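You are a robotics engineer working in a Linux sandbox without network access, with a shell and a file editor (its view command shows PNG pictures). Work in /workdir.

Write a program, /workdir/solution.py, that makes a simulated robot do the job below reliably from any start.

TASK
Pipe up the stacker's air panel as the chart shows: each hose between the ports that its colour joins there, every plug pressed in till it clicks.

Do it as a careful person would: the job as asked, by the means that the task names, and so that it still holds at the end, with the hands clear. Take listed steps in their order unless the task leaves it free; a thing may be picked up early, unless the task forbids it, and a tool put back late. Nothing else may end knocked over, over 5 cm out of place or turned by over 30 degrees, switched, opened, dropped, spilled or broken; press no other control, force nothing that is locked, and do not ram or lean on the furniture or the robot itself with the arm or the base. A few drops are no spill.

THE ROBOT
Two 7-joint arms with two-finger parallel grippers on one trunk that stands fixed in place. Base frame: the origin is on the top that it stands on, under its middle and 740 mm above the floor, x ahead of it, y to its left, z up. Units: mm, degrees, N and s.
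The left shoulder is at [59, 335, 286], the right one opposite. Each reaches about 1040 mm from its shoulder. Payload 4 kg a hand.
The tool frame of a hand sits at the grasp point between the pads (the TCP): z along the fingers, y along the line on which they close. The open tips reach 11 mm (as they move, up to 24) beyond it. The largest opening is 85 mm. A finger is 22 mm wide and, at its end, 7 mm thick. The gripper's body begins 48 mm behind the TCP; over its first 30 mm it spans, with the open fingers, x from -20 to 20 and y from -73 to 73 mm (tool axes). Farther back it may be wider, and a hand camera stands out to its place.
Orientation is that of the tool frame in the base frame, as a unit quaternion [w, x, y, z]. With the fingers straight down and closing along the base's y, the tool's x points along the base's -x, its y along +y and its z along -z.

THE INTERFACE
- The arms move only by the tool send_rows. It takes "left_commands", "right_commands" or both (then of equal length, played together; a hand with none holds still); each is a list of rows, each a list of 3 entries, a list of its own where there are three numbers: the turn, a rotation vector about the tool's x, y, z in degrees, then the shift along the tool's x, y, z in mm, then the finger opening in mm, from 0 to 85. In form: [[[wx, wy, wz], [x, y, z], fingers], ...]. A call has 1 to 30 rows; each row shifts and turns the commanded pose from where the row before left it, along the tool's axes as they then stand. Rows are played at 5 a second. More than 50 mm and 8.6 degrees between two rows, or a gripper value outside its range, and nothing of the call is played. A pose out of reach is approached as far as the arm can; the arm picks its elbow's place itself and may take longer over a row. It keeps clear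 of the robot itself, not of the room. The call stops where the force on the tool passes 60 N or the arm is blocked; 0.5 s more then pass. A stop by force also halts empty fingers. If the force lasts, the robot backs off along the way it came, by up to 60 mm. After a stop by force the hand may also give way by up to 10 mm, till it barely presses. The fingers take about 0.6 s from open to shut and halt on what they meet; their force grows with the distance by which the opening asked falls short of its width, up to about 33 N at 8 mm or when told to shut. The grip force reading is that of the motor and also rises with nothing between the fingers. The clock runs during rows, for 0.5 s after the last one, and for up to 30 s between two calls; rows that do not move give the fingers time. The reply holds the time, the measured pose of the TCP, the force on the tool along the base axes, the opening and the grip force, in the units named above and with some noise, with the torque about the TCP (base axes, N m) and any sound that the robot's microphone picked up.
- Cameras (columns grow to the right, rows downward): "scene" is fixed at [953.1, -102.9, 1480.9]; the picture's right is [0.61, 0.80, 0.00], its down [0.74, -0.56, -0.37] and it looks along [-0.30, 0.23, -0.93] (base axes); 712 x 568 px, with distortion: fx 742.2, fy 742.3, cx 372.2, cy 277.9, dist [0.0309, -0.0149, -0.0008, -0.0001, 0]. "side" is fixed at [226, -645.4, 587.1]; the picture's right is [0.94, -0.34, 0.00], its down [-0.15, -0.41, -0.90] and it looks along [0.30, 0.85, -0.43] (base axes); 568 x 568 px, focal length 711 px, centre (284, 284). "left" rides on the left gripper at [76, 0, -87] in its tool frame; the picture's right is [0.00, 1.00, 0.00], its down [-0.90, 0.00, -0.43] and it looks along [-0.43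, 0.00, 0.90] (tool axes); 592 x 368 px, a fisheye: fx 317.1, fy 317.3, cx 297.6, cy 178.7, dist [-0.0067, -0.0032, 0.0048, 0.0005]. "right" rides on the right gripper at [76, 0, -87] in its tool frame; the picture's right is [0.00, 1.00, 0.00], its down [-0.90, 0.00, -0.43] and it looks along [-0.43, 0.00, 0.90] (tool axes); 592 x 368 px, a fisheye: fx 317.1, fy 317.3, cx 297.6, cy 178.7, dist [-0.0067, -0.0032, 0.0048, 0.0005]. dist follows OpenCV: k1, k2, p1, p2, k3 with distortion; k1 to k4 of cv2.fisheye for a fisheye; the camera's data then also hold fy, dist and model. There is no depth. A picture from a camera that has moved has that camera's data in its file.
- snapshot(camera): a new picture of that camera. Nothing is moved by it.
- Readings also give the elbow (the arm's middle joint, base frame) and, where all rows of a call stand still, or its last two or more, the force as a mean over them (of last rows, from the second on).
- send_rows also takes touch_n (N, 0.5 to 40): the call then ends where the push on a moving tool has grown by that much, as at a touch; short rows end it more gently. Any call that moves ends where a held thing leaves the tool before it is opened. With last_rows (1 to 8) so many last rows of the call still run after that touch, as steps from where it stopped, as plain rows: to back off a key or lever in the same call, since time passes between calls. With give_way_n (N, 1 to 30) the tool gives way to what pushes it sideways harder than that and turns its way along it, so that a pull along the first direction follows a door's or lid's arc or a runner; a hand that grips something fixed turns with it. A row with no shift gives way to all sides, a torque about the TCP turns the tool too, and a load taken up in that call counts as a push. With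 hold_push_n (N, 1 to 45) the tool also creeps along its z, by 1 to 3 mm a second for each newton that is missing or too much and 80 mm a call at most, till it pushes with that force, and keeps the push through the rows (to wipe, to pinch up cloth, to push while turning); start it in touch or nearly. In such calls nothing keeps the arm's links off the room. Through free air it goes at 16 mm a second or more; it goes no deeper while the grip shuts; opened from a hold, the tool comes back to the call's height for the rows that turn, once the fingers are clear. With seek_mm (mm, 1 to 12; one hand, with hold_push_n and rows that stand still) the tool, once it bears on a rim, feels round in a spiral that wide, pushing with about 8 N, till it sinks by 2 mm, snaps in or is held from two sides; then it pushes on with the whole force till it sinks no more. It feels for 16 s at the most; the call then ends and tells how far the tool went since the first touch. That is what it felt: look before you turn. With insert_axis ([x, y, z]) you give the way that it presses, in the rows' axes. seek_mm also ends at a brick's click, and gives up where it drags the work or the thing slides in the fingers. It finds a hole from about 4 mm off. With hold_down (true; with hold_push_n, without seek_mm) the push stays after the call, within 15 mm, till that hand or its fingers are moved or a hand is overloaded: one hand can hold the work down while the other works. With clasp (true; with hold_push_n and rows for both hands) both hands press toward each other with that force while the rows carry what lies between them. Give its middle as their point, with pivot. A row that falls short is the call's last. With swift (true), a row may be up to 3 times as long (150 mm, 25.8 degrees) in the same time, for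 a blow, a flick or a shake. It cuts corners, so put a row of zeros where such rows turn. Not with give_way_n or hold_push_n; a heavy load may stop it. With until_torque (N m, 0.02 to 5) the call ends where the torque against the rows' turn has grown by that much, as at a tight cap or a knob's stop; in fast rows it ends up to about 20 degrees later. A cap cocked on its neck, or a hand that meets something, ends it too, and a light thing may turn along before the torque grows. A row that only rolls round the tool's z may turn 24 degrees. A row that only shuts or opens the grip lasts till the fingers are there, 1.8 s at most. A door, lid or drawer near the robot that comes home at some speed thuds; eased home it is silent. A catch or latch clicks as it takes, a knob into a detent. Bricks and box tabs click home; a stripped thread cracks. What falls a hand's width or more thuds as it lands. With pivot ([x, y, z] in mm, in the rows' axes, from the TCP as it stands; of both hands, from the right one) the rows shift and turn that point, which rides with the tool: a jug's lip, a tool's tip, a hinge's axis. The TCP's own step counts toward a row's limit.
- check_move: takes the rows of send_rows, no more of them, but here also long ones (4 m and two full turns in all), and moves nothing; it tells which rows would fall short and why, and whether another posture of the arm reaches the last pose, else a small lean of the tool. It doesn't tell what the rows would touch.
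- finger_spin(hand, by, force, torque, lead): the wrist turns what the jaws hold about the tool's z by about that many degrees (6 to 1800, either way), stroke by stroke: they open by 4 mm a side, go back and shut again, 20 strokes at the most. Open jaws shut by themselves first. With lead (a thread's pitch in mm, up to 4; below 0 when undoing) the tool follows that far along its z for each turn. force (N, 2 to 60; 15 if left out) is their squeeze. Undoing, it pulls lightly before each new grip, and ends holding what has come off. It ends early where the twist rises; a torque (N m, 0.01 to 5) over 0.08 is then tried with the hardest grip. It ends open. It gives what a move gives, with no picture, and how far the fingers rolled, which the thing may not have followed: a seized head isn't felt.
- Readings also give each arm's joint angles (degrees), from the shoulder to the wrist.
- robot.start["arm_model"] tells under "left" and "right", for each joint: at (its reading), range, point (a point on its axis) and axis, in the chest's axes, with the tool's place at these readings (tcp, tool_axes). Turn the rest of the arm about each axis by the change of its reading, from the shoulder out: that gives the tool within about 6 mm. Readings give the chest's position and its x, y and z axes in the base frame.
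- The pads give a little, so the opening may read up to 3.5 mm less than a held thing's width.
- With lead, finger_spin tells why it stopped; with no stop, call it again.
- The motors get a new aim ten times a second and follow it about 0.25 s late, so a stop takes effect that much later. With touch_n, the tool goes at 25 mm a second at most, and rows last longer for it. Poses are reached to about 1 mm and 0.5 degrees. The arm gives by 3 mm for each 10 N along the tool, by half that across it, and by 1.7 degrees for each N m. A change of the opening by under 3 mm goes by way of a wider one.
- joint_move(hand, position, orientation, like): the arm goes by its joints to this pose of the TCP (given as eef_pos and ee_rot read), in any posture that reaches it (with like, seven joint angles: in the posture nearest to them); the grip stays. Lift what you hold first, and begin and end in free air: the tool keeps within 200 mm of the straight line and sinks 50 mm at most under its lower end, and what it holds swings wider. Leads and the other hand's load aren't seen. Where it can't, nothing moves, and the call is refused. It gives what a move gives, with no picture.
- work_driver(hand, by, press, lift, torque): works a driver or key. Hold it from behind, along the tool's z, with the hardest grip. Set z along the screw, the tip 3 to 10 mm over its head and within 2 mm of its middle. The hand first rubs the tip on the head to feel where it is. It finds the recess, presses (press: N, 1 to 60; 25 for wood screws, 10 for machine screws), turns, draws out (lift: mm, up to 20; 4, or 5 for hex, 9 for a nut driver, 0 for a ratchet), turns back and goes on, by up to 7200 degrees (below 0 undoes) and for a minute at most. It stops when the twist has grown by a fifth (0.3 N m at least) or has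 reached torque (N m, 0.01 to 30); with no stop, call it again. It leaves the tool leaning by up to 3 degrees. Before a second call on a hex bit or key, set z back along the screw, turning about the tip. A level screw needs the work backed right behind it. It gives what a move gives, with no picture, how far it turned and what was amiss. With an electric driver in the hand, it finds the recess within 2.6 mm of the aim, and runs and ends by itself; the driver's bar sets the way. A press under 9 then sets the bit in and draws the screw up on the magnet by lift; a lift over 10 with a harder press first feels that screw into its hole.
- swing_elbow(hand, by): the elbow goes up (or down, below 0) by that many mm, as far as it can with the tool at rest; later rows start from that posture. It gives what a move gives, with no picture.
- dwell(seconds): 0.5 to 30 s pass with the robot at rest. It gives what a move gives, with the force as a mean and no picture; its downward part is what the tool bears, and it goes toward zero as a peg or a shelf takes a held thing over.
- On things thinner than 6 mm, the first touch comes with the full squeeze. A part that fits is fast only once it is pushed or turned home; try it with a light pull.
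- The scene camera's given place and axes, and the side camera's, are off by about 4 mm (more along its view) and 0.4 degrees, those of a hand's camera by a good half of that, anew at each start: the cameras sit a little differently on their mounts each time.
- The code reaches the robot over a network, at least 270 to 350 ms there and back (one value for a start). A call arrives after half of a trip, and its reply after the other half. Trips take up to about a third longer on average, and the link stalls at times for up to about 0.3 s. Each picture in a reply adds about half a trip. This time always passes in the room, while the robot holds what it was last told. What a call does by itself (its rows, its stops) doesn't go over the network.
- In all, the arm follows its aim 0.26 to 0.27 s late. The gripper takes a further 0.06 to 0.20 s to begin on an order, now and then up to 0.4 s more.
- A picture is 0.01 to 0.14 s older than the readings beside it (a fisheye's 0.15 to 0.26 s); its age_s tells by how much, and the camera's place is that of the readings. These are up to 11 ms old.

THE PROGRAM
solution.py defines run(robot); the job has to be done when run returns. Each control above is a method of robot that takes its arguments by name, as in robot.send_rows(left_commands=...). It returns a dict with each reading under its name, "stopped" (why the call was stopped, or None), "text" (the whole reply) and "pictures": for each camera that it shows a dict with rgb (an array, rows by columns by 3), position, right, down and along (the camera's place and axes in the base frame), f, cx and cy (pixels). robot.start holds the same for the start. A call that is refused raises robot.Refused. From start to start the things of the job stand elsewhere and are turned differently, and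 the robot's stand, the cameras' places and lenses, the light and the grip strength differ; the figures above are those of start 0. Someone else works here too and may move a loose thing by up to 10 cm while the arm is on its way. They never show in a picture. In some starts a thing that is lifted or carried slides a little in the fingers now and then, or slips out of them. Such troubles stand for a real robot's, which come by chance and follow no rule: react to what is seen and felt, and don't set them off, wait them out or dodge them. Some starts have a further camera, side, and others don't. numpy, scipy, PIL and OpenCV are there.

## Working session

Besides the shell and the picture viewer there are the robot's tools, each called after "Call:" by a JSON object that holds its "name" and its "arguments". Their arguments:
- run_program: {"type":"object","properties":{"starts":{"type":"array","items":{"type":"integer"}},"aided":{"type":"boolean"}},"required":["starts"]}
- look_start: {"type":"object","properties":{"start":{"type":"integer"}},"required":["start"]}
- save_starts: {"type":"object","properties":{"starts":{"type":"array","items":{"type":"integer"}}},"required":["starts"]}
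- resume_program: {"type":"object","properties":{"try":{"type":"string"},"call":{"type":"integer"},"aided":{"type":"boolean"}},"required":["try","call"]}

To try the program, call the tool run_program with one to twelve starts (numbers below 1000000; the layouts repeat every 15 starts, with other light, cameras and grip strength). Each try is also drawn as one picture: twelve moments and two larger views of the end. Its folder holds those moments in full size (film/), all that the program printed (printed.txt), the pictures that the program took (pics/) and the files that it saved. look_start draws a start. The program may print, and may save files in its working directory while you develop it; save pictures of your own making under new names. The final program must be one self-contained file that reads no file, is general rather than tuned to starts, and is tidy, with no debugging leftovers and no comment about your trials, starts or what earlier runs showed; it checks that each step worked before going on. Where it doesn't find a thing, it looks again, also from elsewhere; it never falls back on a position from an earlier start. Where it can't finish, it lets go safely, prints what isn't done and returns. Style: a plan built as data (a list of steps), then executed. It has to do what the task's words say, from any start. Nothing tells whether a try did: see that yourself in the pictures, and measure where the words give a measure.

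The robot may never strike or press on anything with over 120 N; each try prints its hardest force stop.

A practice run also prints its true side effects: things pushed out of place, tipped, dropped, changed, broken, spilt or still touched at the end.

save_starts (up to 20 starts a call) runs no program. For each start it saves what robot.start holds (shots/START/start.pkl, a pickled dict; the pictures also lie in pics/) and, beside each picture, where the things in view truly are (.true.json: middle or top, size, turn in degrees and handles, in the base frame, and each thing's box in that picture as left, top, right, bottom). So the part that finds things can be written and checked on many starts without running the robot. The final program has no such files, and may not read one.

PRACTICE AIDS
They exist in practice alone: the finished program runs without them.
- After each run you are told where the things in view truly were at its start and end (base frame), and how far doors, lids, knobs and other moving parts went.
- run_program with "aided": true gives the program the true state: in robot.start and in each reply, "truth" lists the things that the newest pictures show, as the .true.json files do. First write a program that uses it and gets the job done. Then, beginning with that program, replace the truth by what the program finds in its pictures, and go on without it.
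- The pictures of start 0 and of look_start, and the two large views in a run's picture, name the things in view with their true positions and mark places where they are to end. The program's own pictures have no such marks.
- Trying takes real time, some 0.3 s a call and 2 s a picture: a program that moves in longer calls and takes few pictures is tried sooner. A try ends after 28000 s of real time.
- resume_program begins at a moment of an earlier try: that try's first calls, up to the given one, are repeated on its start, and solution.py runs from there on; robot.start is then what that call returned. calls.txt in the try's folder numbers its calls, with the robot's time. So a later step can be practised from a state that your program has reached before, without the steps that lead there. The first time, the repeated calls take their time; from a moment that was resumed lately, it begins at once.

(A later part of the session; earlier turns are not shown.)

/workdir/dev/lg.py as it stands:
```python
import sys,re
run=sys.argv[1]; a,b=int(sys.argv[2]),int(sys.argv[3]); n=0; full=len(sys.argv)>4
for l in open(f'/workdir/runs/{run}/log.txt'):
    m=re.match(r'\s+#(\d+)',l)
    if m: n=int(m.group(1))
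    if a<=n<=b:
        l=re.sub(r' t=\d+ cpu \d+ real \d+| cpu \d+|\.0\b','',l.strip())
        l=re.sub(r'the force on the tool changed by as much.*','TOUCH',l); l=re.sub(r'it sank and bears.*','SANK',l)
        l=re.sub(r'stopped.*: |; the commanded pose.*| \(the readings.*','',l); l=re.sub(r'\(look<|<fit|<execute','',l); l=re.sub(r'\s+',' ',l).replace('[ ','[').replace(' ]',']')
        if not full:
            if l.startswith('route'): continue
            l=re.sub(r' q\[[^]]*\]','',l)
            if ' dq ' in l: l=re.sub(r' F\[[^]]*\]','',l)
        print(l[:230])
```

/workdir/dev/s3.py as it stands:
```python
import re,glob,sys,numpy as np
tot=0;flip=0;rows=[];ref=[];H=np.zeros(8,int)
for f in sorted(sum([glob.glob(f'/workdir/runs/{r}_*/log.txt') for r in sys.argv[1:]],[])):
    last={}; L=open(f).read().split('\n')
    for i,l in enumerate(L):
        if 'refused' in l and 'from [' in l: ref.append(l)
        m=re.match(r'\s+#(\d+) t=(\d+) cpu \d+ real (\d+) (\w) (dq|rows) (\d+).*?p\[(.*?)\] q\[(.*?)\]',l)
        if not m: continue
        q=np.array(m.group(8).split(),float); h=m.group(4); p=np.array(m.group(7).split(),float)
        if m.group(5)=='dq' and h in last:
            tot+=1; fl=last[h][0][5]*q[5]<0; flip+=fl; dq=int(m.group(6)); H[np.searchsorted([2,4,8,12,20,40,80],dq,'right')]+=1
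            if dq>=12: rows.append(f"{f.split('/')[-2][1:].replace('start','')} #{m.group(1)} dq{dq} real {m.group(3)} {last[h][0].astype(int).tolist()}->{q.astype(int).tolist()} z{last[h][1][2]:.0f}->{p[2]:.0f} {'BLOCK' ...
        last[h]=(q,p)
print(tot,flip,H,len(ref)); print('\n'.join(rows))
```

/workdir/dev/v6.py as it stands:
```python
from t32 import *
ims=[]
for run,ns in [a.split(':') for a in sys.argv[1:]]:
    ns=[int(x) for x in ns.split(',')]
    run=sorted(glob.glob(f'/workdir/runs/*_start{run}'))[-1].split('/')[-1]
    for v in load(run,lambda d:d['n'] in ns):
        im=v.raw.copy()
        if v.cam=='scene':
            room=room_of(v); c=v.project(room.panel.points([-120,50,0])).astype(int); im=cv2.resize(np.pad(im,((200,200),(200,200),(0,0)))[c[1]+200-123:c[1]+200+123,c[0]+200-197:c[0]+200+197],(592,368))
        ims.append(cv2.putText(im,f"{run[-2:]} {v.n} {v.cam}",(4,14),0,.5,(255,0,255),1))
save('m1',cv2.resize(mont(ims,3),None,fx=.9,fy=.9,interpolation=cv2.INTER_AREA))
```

```bash
cd /workdir/dev; sed -n 370,480p ../runs/017_start100/log.txt | grep -o "#[0-9]*" | sed -n '1p;$p'; python3 lg.py 017_start100 255 335 | cut -c1-200
```

```text
#236
#302
#255 l dq 1 p[621.2 287.1 384.6] w16
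#256 l dq 3 p[631.8 273.9 228.1] w16
#257 r rows 0 p[449.8 -510.9 399.7] F[0.1 -0. -0.1] w31.5
#258 look left partner<g) true [([547, 319, 97], -7, 10), ([625, 289, 210], 23, 1)]
in-hand err (n,y,a) [-0.7 -0.4 -0.4] tilt believed 0 true 1
partner [547.2 319.1 100.5] ax[11 6 -99] m0.83 v1 az 159 true rel [-78. 30.5 -114.] az 159
#259 r rows 0 p[449.8 -510.9 399.7] F[0.2 0.3 0.3] w31.5
#260 look left partner<g) true [([547, 319, 97], -7, 10), ([625, 289, 210], 23, 1)]
in-hand err (n,y,a) [-0.7 -0.4 -0.4] tilt believed 0 true 1
partner [547.1 319.2 100.3] ax[11 6 -99] m0.83 v1 az 158 true rel [-78. 30.5 -114.] az 159
turn False A from -110 bend -137 finish 22.1
#261 l rows 11 p[631.3 274.7 102.6] F[0.3 0.3 0.6] w16
#262 look left partner<g) true [([549, 309, 32], -5, 4), ([624, 290, 83], 23, 1)]
in-hand err (n,y,a) [-0.8 0.1 1.] tilt believed 0 true 1
partner [550.9 306.6 36.3] ax[-1 3 -100] m0.79 v1 az 167 true rel [-75.5 19.7 -53.5] az 165
turn False A from -110 bend -128 finish 11.8
seat tool z [632. 273.9 78.6]
#263 l rows 3 touch=8 p[632. 273.8 94.2] F[0.5 0.3 -0.8] w16
#264 l rows 7 touch=5 p[632.4 273.6 84.4] F[0.8 -0.4 -3.4] w16 TOUCH
miss [0.4 -0.3 2.8] 0.2deg
#265 l rows 4 hold_=16 p[632.4 272.7 81.] F[-3.5 -2.4 10.6] w16
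#266 l rows 4 hold_=22 p[632.3 272.4 76.9] F[-5.3 -2.2 18.4] w16 snap
#267 l rows 4 hold_=2 p[632. 272.6 77.1] F[2.2 -2. 3.] w16
#268 l rows 1 p[630.5 272.8 74.1] F[0.8 -0.6 0.4] w31.5
#269 l rows 7 touch=7 p[646.8 236.6 131.5] F[-0.1 -0.1 -0.1] w31.5
#270 look left press_in<seat_first) true [([552, 307, 32], -2, 0), ([625, 287, 59], 22, 1)]
refresh [553.5 307. 35.2] ax[2 0 -100] m0.63 v1 err[1.5 -0. 1.7] tilt 1/0
#271 l dq 1 p[515.5 241.2 132.5] w31.5
#272 look left look_at<look_anew) true [([552, 307, 32], -2, 0), ([625, 287, 59], 22, 1)]
refresh [552.7 308.1 34.3] ax[0 2 -100] m1.09 v2 err[0.7 1.1 0.8] tilt 1/0
#273 look scene (scene<follow<locate) true [([552, 307, 32], -2, 0), ([625, 287, 59], 22, 1)]
second_plug green left cost 14.6 tilt 65 plug [-82.2 65.3 34.3] x-from -165 -> OUT from 105 bend None top 238 0deg
#274 l dq 2 p[685.6 -40.1 410.] w31.5
#275 l dq 4 p[635.4 227.9 201.4] w31.5
#276 l dq 1 p[518.4 247.1 88.9] w31.5
#277 look left refresh<g) true [([552, 307, 32], -2, 0), ([625, 287, 59], 22, 1)]
refresh [552.4 308. 34.3] ax[0 1 -100] m1.13 v2 err[0.4 1. 0.8] tilt 1/0
#278 l rows 7 touch=12 p[537.9 284.3 62.5] F[0. -0.2 1.1] w31.5
miss [-0.2 1.7 -0.4] 0.1deg
#279 l rows 6 touch=6 p[546.6 298.2 51.] F[0.2 0. 0.4] w31.5
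#280 l rows 1 p[546.5 298.1 51.1] F[0. 0.1 0.1] w15.6
#281 l rows 2 p[546.8 298.4 67.1] F[-0.1 0.2 -0.2] w15.6
#282 l rows 30 touch=9 p[545.9 299.4 227.] F[-0.3 0.2 -5.2] w15.6 TOUCH
miss [51. -86.2 114.5] 84.3deg
!! fit the green hose: carrying the green plug failed: TOUCH
#283 l rows 14 p[545.5 297.8 75.7] F[-1.2 0.3 -0.3] w15.6
#284 l rows 7 touch=5 p[547.3 298.1 51.5] F[0.1 -0.4 0.1] w15.6
#285 l rows 1 p[547.2 297.9 51.6] F[-0. 0.1 0.1] w31.5
#286 l rows 11 touch=7 p[523.9 256.5 151.1] F[0.1 0.1 0.4] w31.5
== fit green 2
#287 look left refresh<g) true [([553, 307, 32], 2, 1), ([625, 287, 59], 22, 0)]
refresh [552.1 306.6 35.7] ax[2 7 -100] m0.80 v1 err[-0.9 -0.3 2.2] tilt 4/1
#288 l dq 3 p[565.8 218.5 121.3] w31.5
#289 look left look_at<look_anew) true [([553, 307, 32], 2, 1), ([625, 287, 59], 22, 0)]
refresh [552.8 307.9 34.3] ax[0 4 -100] m1.09 v2 err[-0.2 0.9 0.8] tilt 2/1
#290 look scene (scene<follow<locate) true [([553, 307, 32], 2, 1), ([625, 287, 59], 22, 0)]
second_plug green left cost 16.4 tilt 55 plug [-82.2 65.1 34.3] x-from 180 -> OUT from 75 bend None top 238 0deg
#291 l dq 1 p[511.3 263.2 234.2] w31.5
#292 l rows 12 touch=8 p[531.1 285.6 123.1] F[-0.4 0.7 0.4] w31.5
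#293 look left refresh<g) true [([553, 307, 32], 2, 1), ([625, 287, 59], 22, 0)]
refresh [552.7 307.8 34.4] ax[1 3 -100] m1.08 v2 err[-0.3 0.8 0.9] tilt 2/1
#294 l rows 7 touch=12 p[540.1 294. 72.1] F[-0.1 0.1 0.2] w31.5
#295 l rows 6 touch=6 p[543.1 297.4 50.7] F[0. -1. -1.2] w31.5
#296 l rows 1 p[543.1 297.5 50.6] F[0.2 0.1 0.1] w16
#297 l rows 2 p[542.8 298.5 66.4] F[-0.7 0.3 -1.5] w16
#298 l rows 30 touch=9 p[542. 300.4 228.] F[-0.2 1.1 -4.] w16 TOUCH
miss [44.1 -91.3 115.9] 98.2deg
!! fit the green hose: carrying the green plug failed: TOUCH
#299 l rows 15 p[542.6 297.9 75.7] F[1. -0.1 0.] w16
#300 l rows 7 touch=5 p[542.8 297.6 50.8] F[2.5 0.2 2.5] w16
#301 l rows 1 p[542.8 297.7 49.5] F[-0. 0.2 0.7] w31.7
#302 l rows 9 touch=7 p[505.1 258.6 122.] F[-0.1 0.2 0.2] w31.7
== fit green 2
#303 look left refresh<g) true [([553, 307, 32], 3, 2), ([625, 287, 59], 22, 0)]
refresh [550.9 306.7 35.4] ax[6 10 -99] m0.89 v1 err[-2. -0.1 1.9] tilt 7/2
#304 l dq 1 p[529.1 224.7 212.2] w31.7
#305 l dq 2 p[550.6 231.4 132.5] w31.7
#306 look left look_at<look_anew) true [([553, 307, 32], 3, 2), ([625, 287, 59], 22, 0)]
refresh [552.4 308.3 34.1] ax[2 6 -100] m1.19 v2 err[-0.5 1.4 0.6] tilt 4/2
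#307 look scene (scene<follow<locate) true [([553, 307, 32], 3, 2), ([625, 287, 59], 22, 0)]
second_plug green left cost 23.7 tilt 65 plug [-82.2 65.6 34.1] x-from -150 -> OUT from 90 bend None top 238 0deg
#308 l dq 0 p[540.5 264.6 111.7] w31.7
#309 look left refresh<g) true [([553, 307, 32], 3, 2), ([625, 287, 59], 22, 0)]
refresh [552.6 308.4 34.4] ax[2 4 -100] m1.00 v3 err[-0.4 1.5 0.9] tilt 3/2
#310 l rows 6 touch=12 p[546.7 287.4 69.5] F[-0.6 -0.3 1.1] w31.7
#311 l rows 6 touch=6 p[549.4 297.5 50.9] F[0.2 0.2 -0.3] w31.7
#312 l rows 1 p[549.4 297.5 50.8] F[-0.1 -0.1 0.1] w15.9
#313 l rows 2 p[549.1 296.9 65.8] F[-0.3 0.3 0.4] w15.9
#314 l rows 30 touch=9 p[547.7 301.3 227.] F[-1.4 -0.2 -5.4] w15.9 TOUCH
miss [50.6 -86.2 114.6] 112.3deg
!! fit the green hose: carrying the green plug failed: TOUCH
#315 l rows 15 p[549.4 297.6 76.6] F[-0.1 -0.4 0.2] w15.9
miss [-0.2 0.2 1.8] 0.4deg
#316 l rows 7 touch=5 p[549.4 297.6 51.] F[-1.2 0.5 2.7] w15.9
#317 l rows 1 p[549.4 297.6 49.6] F[0. 0.1 0.7] w31.6
#318 l rows 9 touch=7 p[538.1 256.8 129.7] F[0.2 -0.6 -0.2] w31.6
== fit green 2
#319 look left refresh<g) true [([552, 308, 32], 4, 2), ([625, 287, 59], 22, 0)]
refresh [550.8 303.5 38.5] ax[1 16 -99] m0.72 v1 err[-1.1 -4.2 5.1] tilt 9/2
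#320 l dq 2 p[552.8 231.3 299.6] w31.6
#321 l dq 3 p[563.8 215.9 123.7] w31.6
#322 look left look_at<look_anew) true [([552, 308, 32], 4, 2), ([625, 287, 59], 22, 0)]
refresh [552. 308.8 34.2] ax[1 5 -100] m1.05 v2 err[0.1 0.9 0.7] tilt 3/2
#323 look scene (scene<follow<locate) true [([552, 308, 32], 4, 2), ([625, 287, 59], 22, 0)]
second_plug green left cost 29.5 tilt 55 plug [-82.1 66.2 34.2] x-from -165 -> OUT from 120 bend None top 238 0deg
#324 l dq 1 p[521.8 252.6 232.8] w31.6
#325 l rows 12 touch=8 p[535.4 279.7 122.5] F[-0.3 0.4 -0.3] w31.6
#326 look left refresh<g) true [([552, 308, 32], 4, 2), ([625, 287, 59], 22, 0)]
refresh [552. 308.7 34.4] ax[1 5 -100] m1.12 v2 err[-0. 0.7 0.9] tilt 3/2
#327 l rows 7 touch=12 p[542.2 292.6 71.5] F[0.5 0. 0.2] w31.6
#328 l rows 6 touch=6 p[545.7 296.2 49.9] F[0.7 0.4 -0.5] w31.6
#329 l rows 1 p[545.7 296.2 49.9] F[0.2 -0.3 0.1] w15.8
#330 l rows 2 p[544.9 296.9 65.5] F[0.2 -0.3 0.2] w15.8
#331 l rows 30 touch=9 p[545.5 299.7 230.4] F[-1.3 0.5 -5.1] w15.8 TOUCH
miss [53.5 -83.7 118.7] 69.0deg
!! fit the green hose: carrying the green plug failed: TOUCH
#332 l rows 15 p[545.8 296.2 75.3] F[0.4 0.3 -0.1] w15.8
miss [0.6 -0.3 1.4] 0.4deg
#333 l rows 7 touch=5 p[545.2 296.6 50.2] F[-0.2 0.1 1.8] w15.8
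#334 l rows 1 p[545.2 296.5 50.] F[-0.1 0.3 0.9] w31.9
#335 l rows 7 touch=7 p[525.1 258.8 105.7] F[0.2 0.1 0.8] w31.9
== fit green 2
```

```bash
cd /workdir/dev; python3 lg.py 017_start100 236 255 | cut -c1-200; python3 v6.py 100:258,262,270,272,273,289
```

```text
#236 l dq 1 p[511.7 174.1 135.9] w31.2
#237 l dq 1 p[463.7 146.1 78.8] w31.2
#238 look left look_at<look_anew) true [([448, 137, 8], 127, 90), ([419, 175, 8], 127, 90)]
refresh [416.3 174.3 8.1] ax[79 62 0] m1.05 v2f err[-1.5 0.2 0.1] tilt 90/90 | [445.3 135.8 8.2] ax[80 61 -1] m1.00 v2f err[-1.5 -0.3 0.1] tilt 90/90
#239 look scene (scene<follow<locate) true [([448, 137, 8], 127, 90), ([419, 175, 8], 127, 90)]
first_plug green left cost 15.9 tilt 55 plug [-273.2 67.8 8.1] x-from 173 -> A from -120 bend -102 top 327 90deg
#240 l dq 1 p[440. -232. 168.] w31.2
#241 l dq 1 p[407.6 -80.9 172.9] w31.2
#242 l dq 1 p[357.2 129.1 63.7] w31.2
#243 look left refresh<g) true [([448, 137, 8], 127, 90), ([419, 175, 8], 127, 90)]
refresh [416.6 174.6 8.2] ax[79 61 0] m1.13 v3f err[-1.2 0.5 0.2] tilt 90/90 | [445.7 136.1 8.3] ax[80 60 -1] m1.00 v3f err[-1.1 0. 0.2] tilt 89/90
#244 l rows 7 touch=12 p[389.6 153.6 35.3] F[0.1 -0.5 0.2] w31.2
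#245 l rows 6 touch=6 p[403.4 164. 24.3] F[0.2 0.9 0.5] w31.2
#246 l rows 1 p[403.4 163.7 24.3] F[0.1 -0.1 0.3] w16
#247 l rows 22 p[401.5 163.7 343.2] F[0.4 0.8 0.2] w16
#248 l dq 0 p[433.4 267.4 456.1] w16
#249 l dq 1 p[629. 273.2 298.1] w16
#250 r rows 0 p[449.8 -510.9 399.7] F[0.1 -0. 0.1] w31.5
#251 look left partner<g) true [([557, 327, 184], -5, 11), ([625, 289, 280], 13, 1)]
in-hand err (n,y,a) [-0.4 -0.3 -0.3] tilt believed 0 true 1
partner [556.1 328.5 186.4] ax[20 1 -98] m0.73 v1 az 150 true rel [-67.8 38.3 -97.] az 151
#252 r rows 0 p[449.8 -510.9 399.7] F[-0.1 -0.3 0.] w31.5
#253 look left partner<g) true [([557, 327, 184], -5, 11), ([625, 289, 280], 13, 1)]
in-hand err (n,y,a) [-0.4 -0.3 -0.2] tilt believed 0 true 1
partner [556.1 328.4 186.4] ax[19 1 -98] m0.72 v1 az 150 true rel [-67.8 38.3 -97.] az 151
turn True A from -110 bend -135 finish 19.7
#254 l rows 1 p[628.9 273. 298.4] F[0.1 -0.1 -0.1] w16
#255 l dq 1 p[621.2 287.1 384.6] w16
```

View /workdir/dev/m1.png

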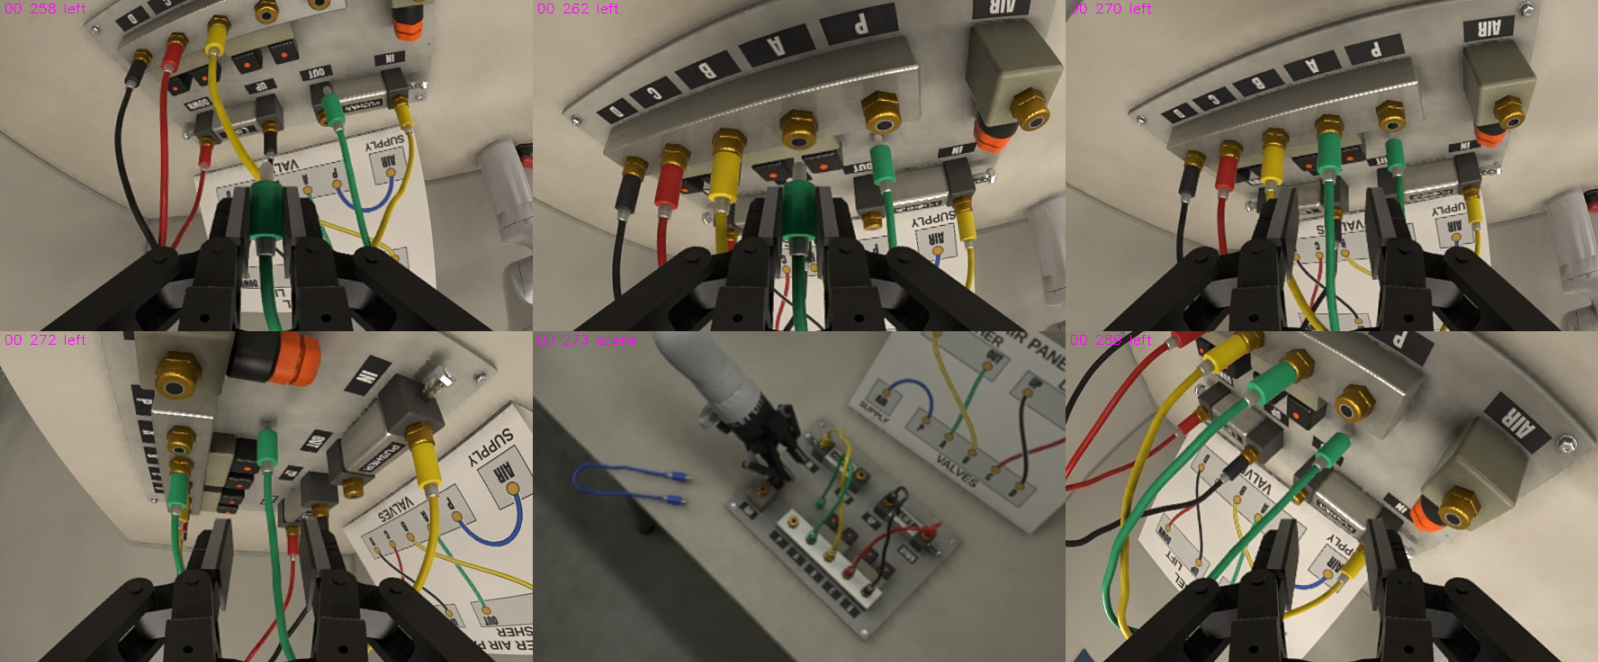

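```bash
cd /workdir/dev; python3 lg.py 017_start101 60 112 f | cut -c1-220 | grep -v "in-hand\|^miss"
```

```text
#60 look left partner<g) true [([685, 418, 279], 105, 1), ([672, 501, 161], 103, 10)]
partner [671.1 502.4 163.9] ax[6 -16 -99] m0.75 v1 az 99 true rel [-12.8 83. -120.4] az 99
turn True D from -165 bend -166 finish 5.7
#61 l rows 1 p[683.4 403.2 298.2] q[3 48 -18 48 48 93 78] F[0.2 -0.1 -0.4] w15.9
#62 l dq 2 p[677. 405.1 299.2] q[-6 36 -26 72 52 73 90] F[0.1 0. -0.5] w15.9
#63 r rows 0 p[450.1 -510.7 400.1] q[-1 17 36 72 -10 94 -145] F[0.1 0. -0.] w85
#64 look left partner<g) true [([685, 418, 280], 80, 1), ([708, 499, 162], 78, 10)]
partner [708.8 501.8 163.2] ax[-3 -22 -98] m0.71 v1 az 74 true rel [23.5 80.9 -120.3] az 74
#65 r rows 0 p[450.1 -510.7 400.1] q[-1 17 36 72 -10 94 -145] F[-0.1 0.1 0.3] w85
#66 look left partner<g) true [([685, 418, 280], 80, 1), ([708, 499, 162], 78, 10)]
partner [708.6 501.4 163.5] ax[-3 -21 -98] m0.72 v1 az 74 true rel [23.5 80.9 -120.3] az 74
turn False D from -165 bend -166 finish 5.7
#67 l rows 17 p[676.9 405.8 101.2] q[-2 49 -19 86 65 54 66] F[0. 0.5 0.] w15.9
#68 look left partner<g) true [([685, 419, 82], 80, 1), ([705, 493, 24], 78, 8)]
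partner [707.2 499.2 23.4] ax[1 -11 -99] m0.48 v1 az 74 true rel [20.7 74.2 -60.3] az 74
turn False D from -165 bend -166 finish 5.7
seat tool z [677.4 405.2 78.4]
#69 l rows 2 touch=8 p[677.6 404.1 93.9] q[-3 49 -19 87 66 52 66] F[-0.8 -0.6 0.1] w15.9
#70 l rows 7 touch=5 p[677.6 405.3 84.8] q[-2 50 -18 87 66 52 65] F[1.2 -0.2 -3.3] w15.9 TOUCH
#71 l rows 4 hold_=16 p[678.2 405.3 81.5] q[-1 51 -18 87 67 52 64] F[-5.4 -0.8 10.5] w15.9
#72 l rows 4 hold_=22 p[677.6 404.8 77.5] q[-1 51 -17 87 68 52 62] F[-5.9 -0.5 17.1] w15.9 snap
#73 l rows 4 hold_=2 p[677.4 405.1 77.6] q[-1 51 -17 88 68 51 62] F[2.9 0.8 3.6] w15.9
#74 l rows 1 p[677.4 405. 77.7] q[-1 51 -17 88 68 51 62] F[-0.2 0.1 0.1] w32.3
#75 l rows 7 touch=7 p[654.5 370.2 130.9] q[1 45 -20 89 62 57 66] F[0.8 -0.3 -0.9] w32.3
#76 look left press_in<seat_first) true [([685, 418, 59], 80, 1), ([705, 493, 24], 78, 8)]
refresh [705.8 495.6 25.5] ax[2 -9 -100] m0.85 v1 err[0.8 2.4 0.] tilt 5/8
#77 l dq 2 p[554.2 453. 248.5] q[-11 12 -7 120 58 20 109] F[-0.8 0. 0.7] w32.3
#78 l dq 2 p[630.1 496.2 122.5] q[-23 36 2 116 58 -21 142] F[-0.1 0.1 -0.7] w32.3
#79 look left look_at<look_anew) true [([685, 418, 59], 80, 1), ([705, 493, 24], 78, 8)]
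refresh [705.1 493.6 26.4] ax[0 -13 -99] m1.10 v2 err[0.2 0.4 1.] tilt 8/8
#80 look scene (scene<follow<locate) true [([685, 418, 59], 80, 1), ([705, 493, 24], 78, 8)]
== fit red 2
refresh [794.7 545.6 7.8] ax[-20 -98 1] m0.81 v1f err[3.4 1.1 -0.2] tilt 90/90 | [841.2 534.2 7.9] ax[-28 -96 0] m0.60 v1f err[3.7 1.7 -0.1] tilt 90/90
#81 l dq 2 p[598.4 708.7 85.5] q[-27 45 9 88 2 21 84] F[0.4 -0.7 -0.7] w32.3
#82 l dq 2 p[728.4 604. 150.7] q[-30 55 16 62 -58 63 30] F[-0.4 0.4 -0.3] w32.3
#83 look left look_at<look_anew) true [([837, 531, 8], 166, 90), ([791, 543, 8], 166, 90)]
refresh [790.9 545. 8.3] ax[-24 -97 2] m0.93 v2f err[-0.4 0.5 0.3] tilt 89/90 | [837.4 533.7 8.3] ax[-23 -97 -1] m0.78 v2f err[0. 1.2 0.3] tilt 89/90
#84 look scene (scene<follow<locate) true [([837, 531, 8], 166, 90), ([791, 543, 8], 166, 90)]
first_plug None
staging red left cost 23.6 tilt -45 plug [279.6 -25.9 8.3] x-from 124 grip [17.4 0. 6.8] back 0 top [0. 0. 258.5] -> [-208.3 -90.1 8.] dir -180
#85 l dq 2 p[929.7 562.3 236.1] q[-11 56 14 62 -92 14 -25] F[-0.2 -0.2 0.1] w32.3
#86 l dq 2 p[773.6 401.6 155.5] q[18 57 14 61 -139 -57 -115] F[-0.7 -0.4 0.] w32.3
#87 l rows 12 touch=8 p[809. 477.4 76.6] q[10 67 13 53 -138 -52 -113] F[0.1 -0.1 -0.6] w32.3
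#88 look left refresh<g) true [([837, 531, 8], 166, 90), ([791, 543, 8], 166, 90)]
refresh [790.6 545.1 8.5] ax[-24 -97 0] m0.89 v3f err[-0.7 0.6 0.5] tilt 90/90 | [837.4 533.9 8.4] ax[-24 -97 -1] m0.82 v3f err[0. 1.4 0.4] tilt 89/90
#89 l rows 7 touch=12 p[826. 514.7 39.8] q[6 73 13 49 -137 -49 -112] F[-0.7 1.6 -0.7] w32.3
#90 l rows 6 touch=6 p[831.9 527.1 28.1] q[5 74 13 47 -137 -48 -112] F[-0.2 -1. 2.2] w32.3
#91 l rows 1 p[831.3 527.6 26.7] q[5 74 13 47 -137 -47 -112] F[-0.2 -0.3 2.1] w16.1
#92 l rows 22 p[830.5 518.8 278.3] q[19 66 31 51 -123 -59 -117] F[0.6 0.9 -0.2] w16.1
#93 l dq 2 p[423.9 90.3 346.] q[69 21 9 90 -140 -84 -114] F[-0.5 0.5 0.] w16.1
#94 l rows 28 p[532.9 139.4 40.8] q[58 53 17 102 -127 -41 -138] F[-0.4 0.8 -0.6] w16.1
#95 l rows 4 touch=5 p[531.6 138.2 27.7] q[59 55 17 102 -127 -40 -139] F[-0.9 0.2 -0.1] w16.1
#96 l rows 1 p[532. 137.9 27.9] q[59 55 17 102 -127 -40 -140] F[1. -0.8 -0.1] w48.5
#97 l rows 7 touch=7 p[495.9 102.4 75.7] q[62 49 14 102 -132 -49 -136] F[-0.4 -0.1 -0.2] w48.5
#98 look left refresh<g) true [([533, 136, 9], 166, 85), ([466, 176, 26], -176, 58)]
refresh [537.4 141.7 7.6] ax[-34 -93 -13] m0.80 v1 err[3.9 4.3 -1.6] tilt 82/85 | [466. 175.8 29.1] ax[-60 -65 -46] m0.76 v1 err[-0.9 -1.2 2.4] tilt 62/58
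route cost 13.6 direct time 3.7 stops 2
#99 l dq 2 p[618.2 75.2 155.3] q[37 34 5 106 -112 -17 -86] F[0.5 -0.2 0.3] w48.5
#100 l dq 44 like [32 33 27 113 -51 36 -88] p[604.6 247.6 25.5] q[8 44 -4 111 -95 -6 -59] F[3.8 -8.3 12.6] w50.3 the force on the tool passed its limit at 65 N
txt stops so far: 1, the hardest at 65 N
#101 l dq 1 p[617.9 75.1 155.] q[37 34 4 106 -111 -17 -87] F[-0.9 0. -0.2] w49.2
txt stops so far: 1, the hardest at 65 N
#102 l rows 7 touch=7 p[573.8 77.5 210.3] q[35 24 -3 109 -119 -24 -79] F[0.9 -0.1 0.5] w49.2
txt stops so far: 1, the hardest at 65 N
!! fit the red hose: the left arm was the force on the tool passed its limit at 65 N
== fit red 2
#103 look left refresh<g) true [([533, 136, 9], 165, 86), ([466, 175, 26], -177, 59)]
refresh
#104 l dq 1 p[492.5 126. 90.] q[24 38 -24 111 -118 -44 -51] F[0. -1. 0.7] w49.2
txt stops so far: 1, the hardest at 65 N
#105 look left look_at<look_anew) true [([533, 136, 9], 165, 86), ([466, 175, 26], -177, 59)]
refresh [466.7 177.2 28.5] ax[-60 -60 -53] m1.11 v2 err[-0.2 1.3 1.7] tilt 58/59 | [533.2 137.9 10.1] ax[-38 -92 -8] m0.98 v2 err[-0.3 0.5 1.] tilt 86/86
#106 look scene (scene<follow<locate) true [([533, 136, 9], 165, 86), ([466, 175, 26], -177, 59)]
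first_plug red left cost 12.2 tilt 45 plug [-234.7 -16.5 28.5] x-from -180 -> DOWN from 120 bend 102 top 157 0deg
#107 l rows 1 p[492.6 125.8 90.] q[24 38 -24 111 -118 -44 -51] F[-0. -0.2 0.2] w31.8
txt stops so far: 1, the hardest at 65 N
#108 l dq 1 p[459.6 166.5 143.] q[-8 38 -47 99 -150 -60 -75] F[0.5 0.1 0.] w31.8
txt stops so far: 1, the hardest at 65 N
#109 l dq 1 p[454.7 163.9 117.5] q[-16 45 -51 99 -154 -56 -87] F[-0.2 -0.1 -0.5] w31.8
txt stops so far: 1, the hardest at 65 N
#110 look left refresh<g) true [([533, 136, 9], 165, 86), ([466, 175, 26], -177, 59)]
refresh [466.6 177.2 28.6] ax[-61 -60 -52] m0.93 v2 err[-0.3 1.3 1.8] tilt 59/59 | [534.2 138.5 9.1] ax[-37 -93 -10] m0.86 v2 err[0.7 1.1 -0.1] tilt 84/86
#111 l rows 6 touch=12 p[464.9 175.5 72.2] q[-16 50 -48 99 -152 -53 -86] F[1.2 0.2 0.2] w31.8
txt stops so far: 1, the hardest at 65 N
#112 l rows 6 touch=6 p[469.1 180. 52.1] q[-16 52 -47 100 -150 -50 -86] F[-0.2 0.2 0.5] w31.8
txt stops so far: 1, the hardest at 65 N
```

```bash
cd /workdir/dev; python3 s3.py 017; grep -h " like " ../runs/017_*/log.txt | cut -c1-200; grep -h "refused" ../runs/017_*/log.txt | cut -c1-200 | head -20; python3 s3.py 012 013 015 016
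```

```text
1202 76 [670 407 115   8   0   0   1   1] 47
17_101 #100 dq44 real 2 [37,34,5,106,-112,-17,-86]->[8,44,-4,111,-95,-6,-59] z155->26 
17_101 #502 dq150 real 2 [33,36,27,90,-101,-20,-53]->[-68,34,-75,104,-132,-31,57] z323->299 BLOCK
   #100 t=401 cpu 0 real 2 l dq 44 like [ 32  33  27 113 -51  36 -88]  p[604.6 247.6  25.5] q[  8  44  -4 111 -95  -6 -59] F[ 3.8 -8.3 12.6] w50.3   the force on the tool passed its limit at 65 N (the
   #502 t=1832 cpu 0 real 2 l dq 150 like [ 25   8  75 113 -49  73 -12]  p[615.7 429.8 298.8] q[ -68   34  -75  104 -132  -31   57] F[ 0.2 -0.4 -0.3] w32.4   the arm was blocked (upper arm on somethin
   refused joint_move was refus from [ 49  24 -30  98  77  18 -74] to [  61   37   16   50  -26   63 -150] w16.1 p[316.7 291.7 341. ] -> [437.3 301.2 388.3]
   refused joint_move was refus from [ 36  36  14  70 -31  98 -13] to [65 42 46 63 25 96 80] w15.7 p[389.3   0.9 275.5] -> [532.3 181.7 389.8]
   refused joint_move was refus from [  17   27   62   68  -52   77 -125] to [  2  48 -20  48  49  94  78] w15.9 p[670.3 422.1 448.5] -> [683.5 403.3 298.4]
   refused joint_move was refus from [  30   21    4  117 -116  -41 -104] to [-19  18  29 105 -64  53 -82] w15.4 p[548.9 295.6 219.7] -> [565.  532.6 306.9]
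   refused joint_move was refus from [  30   21    4  117 -116  -41 -104] to [  1  19  19 110 -85  16 -90] w15.4 p[548.9 295.6 219.7] -> [670.2 434.1 294.9]
   refused joint_move was refus from [  42   12  -24  113 -137  -98   37] to [  51    3   24   86 -147  -98 -100] w16.0 p[327.6 257.2 342.5] -> [401.2 335.5 457.5]
   refused joint_move was refus from [ 61   9  13  89  35  84 -96] to [ 37  59  41  44  17 107  71] w15.7 p[439.7 161.7 407.6] -> [594.2 304.6 295.4]
   refused joint_move was refus from [ 40  56  42  52  18 100  73] to [  75    0   33  109   25   95 -136] w15.7 p[594.6 305.1 294.4] -> [281.7 299.2 345.9]
   refused joint_move was refus from [  -5   43 -116  119   25  104  145] to [-41  13 -92 103  28  92  49] w15.8 p[162.4 231.7 288.1] -> [314.4 247.4 343.5]
   refused joint_move was refus from [ -27   10   53  123  -26   25 -151] to [ -17   15   40  117  -98  -17 -150] w15.9 p[192.5 751.3 229.1] -> [305.6 841.1 319.8]
   refused joint_move was refus from [ -24   11   49  122  -49   12 -150] to [ -17   15   40  117  -98  -17 -150] w15.9 p[262.7 805.  271.8] -> [305.6 841.1 319.8]
   refused joint_move was refus from [ -24   11   49  122  -49   12 -150] to [ -19   14   43  118  -83   -8 -150] w15.9 p[262.7 805.  271.8] -> [305.4 846.  320.7]
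   refused joint_move was refus from [127 -36 138 119  84  67  40] to [ 80 -23 149  57   5 111 -19] w16.0 p[394.8 676.1 172.1] -> [157.5 732.5 439. ]
   refused joint_move was refus from [  10   -4  -58  106 -149 -103   52] to [  27    8   24  103 -146  -96 -127] w15.5 p[246.7 243.5 402.5] -> [298.9 481.2 376.1]
   refused joint_move was refus from [ 88 -29 142  59  12 107 -10] to [ 76 -38 160  31 -43 111 -69] w16.0 p[229.1 736.6 392. ] -> [246.6 844.3 552.1]
   refused joint_move was refus from [  1  28 -63  88   6 109 147] to [ -50  -11 -103  114  -59   18   89] w5.5 p[225.5 151.6 351.5] -> [ 286.  -160.   366.1]
   refused joint_move was refus from [-24   8 -83 101 -26  64 117] to [ -50  -11 -103  114  -59   18   89] w5.5 p[158.5 -60.2 385.5] -> [ 286.  -160.   366.1]
   refused joint_move was refus from [ -50  -12 -102  114  -60   19   89] to [ -68   12 -120  116 -107  -37   61] w5.5 p[ 285.7 -160.   366.2] -> [484.1  83.1 425.1]
   refused joint_move was refus from [ -50  -12 -102  114  -60   19   89] to [ -61    2 -113  116  -88  -14   72] w5.5 p[ 285.7 -160.   366.2] -> [445.7 -56.4 451.6]
   refused joint_move was refus from [ -54   -7 -106  115  -69    9   84] to [ -61    2 -113  116  -88  -14   72] w5.5 p[ 337.2 -151.1  404.9] -> [445.7 -56.4 451.6]
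5954 423 [3195 2097  574   48   16   12    6    6] 190
12_16 #325 dq59 real 5 [64,39,21,88,-74,23,53]->[99,60,44,99,-75,8,16] z227->26 BLOCK
12_16 #330 dq44 real 24 [72,38,55,124,-66,37,13]->[104,62,52,123,-77,2,-4] z79->24 BLOCK
12_16 #333 dq52 real 2 [85,62,47,133,-67,-12,-18]->[86,64,48,131,-67,-12,-16] z42->37 
12_16 #429 dq14 real 17 [-6,44,48,115,98,-69,150]->[-8,35,53,105,96,-62,150] z105->221 BLOCK
12_17 #319 dq21 real 9 [-10,30,5,97,-5,111,115]->[-35,35,39,92,-13,110,151] z295->278 BLOCK
12_19 #176 dq30 real 23 [2,60,-35,68,-118,-93,-140]->[-5,57,-43,78,-117,-89,-137] z124->119 BLOCK
12_20 #288 dq17 real 8 [22,56,2,67,14,89,32]->[22,56,1,70,18,83,30] z93->80 
12_20 #291 dq18 real 6 [20,54,-1,70,16,85,30]->[21,54,0,71,18,81,30] z94->82 
12_20 #294 dq18 real 8 [20,54,-2,70,15,84,30]->[21,53,-2,73,17,78,29] z92->79 
12_23 #332 dq14 real 33 [22,61,40,57,-12,99,41]->[23,65,28,51,-16,97,40] z139->82 BLOCK
12_23 #335 dq16 real 8 [25,63,26,52,-12,98,38]->[30,61,23,58,1,89,36] z94->94 BLOCK
12_25 #535 dq19 real 41 [35,54,39,74,-1,81,57]->[41,47,39,85,-3,71,47] z138->138 
12_25 #536 dq18 real 24 [41,47,39,85,-3,71,47]->[44,45,36,89,6,63,55] z138->138 
12_25 #537 dq16 real 9 [44,45,36,89,6,63,55]->[45,45,35,91,10,62,59] z138->138 
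12_25 #538 dq26 real 20 [45,45,35,91,10,62,59]->[41,43,35,90,4,65,51] z138->141 
12_26 #176 dq208 real 8 [12,32,51,68,100,-18,95]->[41,50,56,63,176,-103,-109] z586->283 
12_26 #238 dq15 real 9 [32,48,21,88,22,73,45]->[36,48,21,88,14,66,51] z130->93 
12_26 #242 dq17 real 10 [33,45,19,88,14,66,54]->[34,46,20,90,13,62,55] z112->96 
12_26 #245 dq18 real 10 [37,42,18,86,12,68,55]->[44,47,20,86,17,65,55] z140->114 
15_71 #390 dq12 real 1 [-20,16,13,102,154,-54,111]->[-37,-2,-12,85,124,-18,76] z253->727 
15_71 #634 dq14 real 5 [4,4,-16,120,27,58,101]->[-7,1,18,123,89,20,59] z244->367 
16_75 #165 dq29 real 24 [-24,39,-7,105,-62,24,-75]->[-16,31,1,116,-72,23,-70] z109->118 BLOCK
16_75 #242 dq90 real 4 [141,-18,125,118,-111,-42,23]->[175,-25,113,79,-82,-109,32] z255->602 
16_75 #261 dq36 real 2 [88,13,62,98,-123,-55,-47]->[112,11,96,118,-140,-20,51] z486->368 
16_75 #339 dq13 real 3 [-22,2,-41,95,-107,-28,67]->[-26,0,-36,91,-94,-13,72] z594->690 
16_75 #420 dq28 real 4 [-44,10,-91,87,-93,-29,89]->[-26,5,-82,90,-75,-25,100] z703->718 
16_75 #484 dq30 real 1 [150,-26,123,21,41,111,-5]->[134,-8,100,54,63,99,-25] z631->708 
16_75 #485 dq116 real 2 [134,-8,100,54,63,99,-25]->[176,-48,118,86,83,108,-54] z708->295 
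16_75 #535 dq61 real 2 [152,-22,89,83,-131,-13,15]->[160,-15,105,78,-79,-74,-45] z696->736 
16_75 #575 dq135 real 2 [43,36,60,80,107,-19,-38]->[37,37,70,70,177,-18,-172] z451->583 
16_75 #682 dq30 real 3 [21,20,2,95,-120,-66,-106]->[-35,47,-20,71,-98,-13,-22] z365->288 
16_75 #875 dq75 real 5 [-64,-4,-39,72,-65,23,120]->[-128,-18,-161,58,-58,-51,123] z874->958 
16_75 #1071 dq16 real 25 [-6,2,6,120,16,32,151]->[15,1,-13,95,0,51,101] z268->415 
16_75 #1171 dq102 real 4 [34,26,32,94,-81,12,-122]->[90,60,81,119,-28,30,-176] z376->161 
16_75 #1326 dq33 real 24 [-136,-84,-115,39,-15,105,67]->[-130,-84,-115,38,-34,105,56] z91->30 BLOCK
16_76 #136 dq24 real 5 [40,27,28,107,-129,-36,-102]->[-5,40,10,75,-1,-71,16] z235->706 
16_76 #271 dq59 real 4 [77,35,50,90,126,-40,-137]->[104,62,62,110,91,-14,-163] z254->77 BLOCK
16_86 #226 dq31 real 17 [43,45,0,86,45,68,53]->[50,43,46,114,79,-1,32] z153->123 
16_86 #242 dq147 real 4 [59,51,66,69,127,-42,-54]->[50,77,92,46,176,-26,-150] z295->446 
16_86 #332 dq31 real 3 [-68,-13,-99,81,-58,22,50]->[-40,-6,-96,97,-99,-3,38] z686->619 
```

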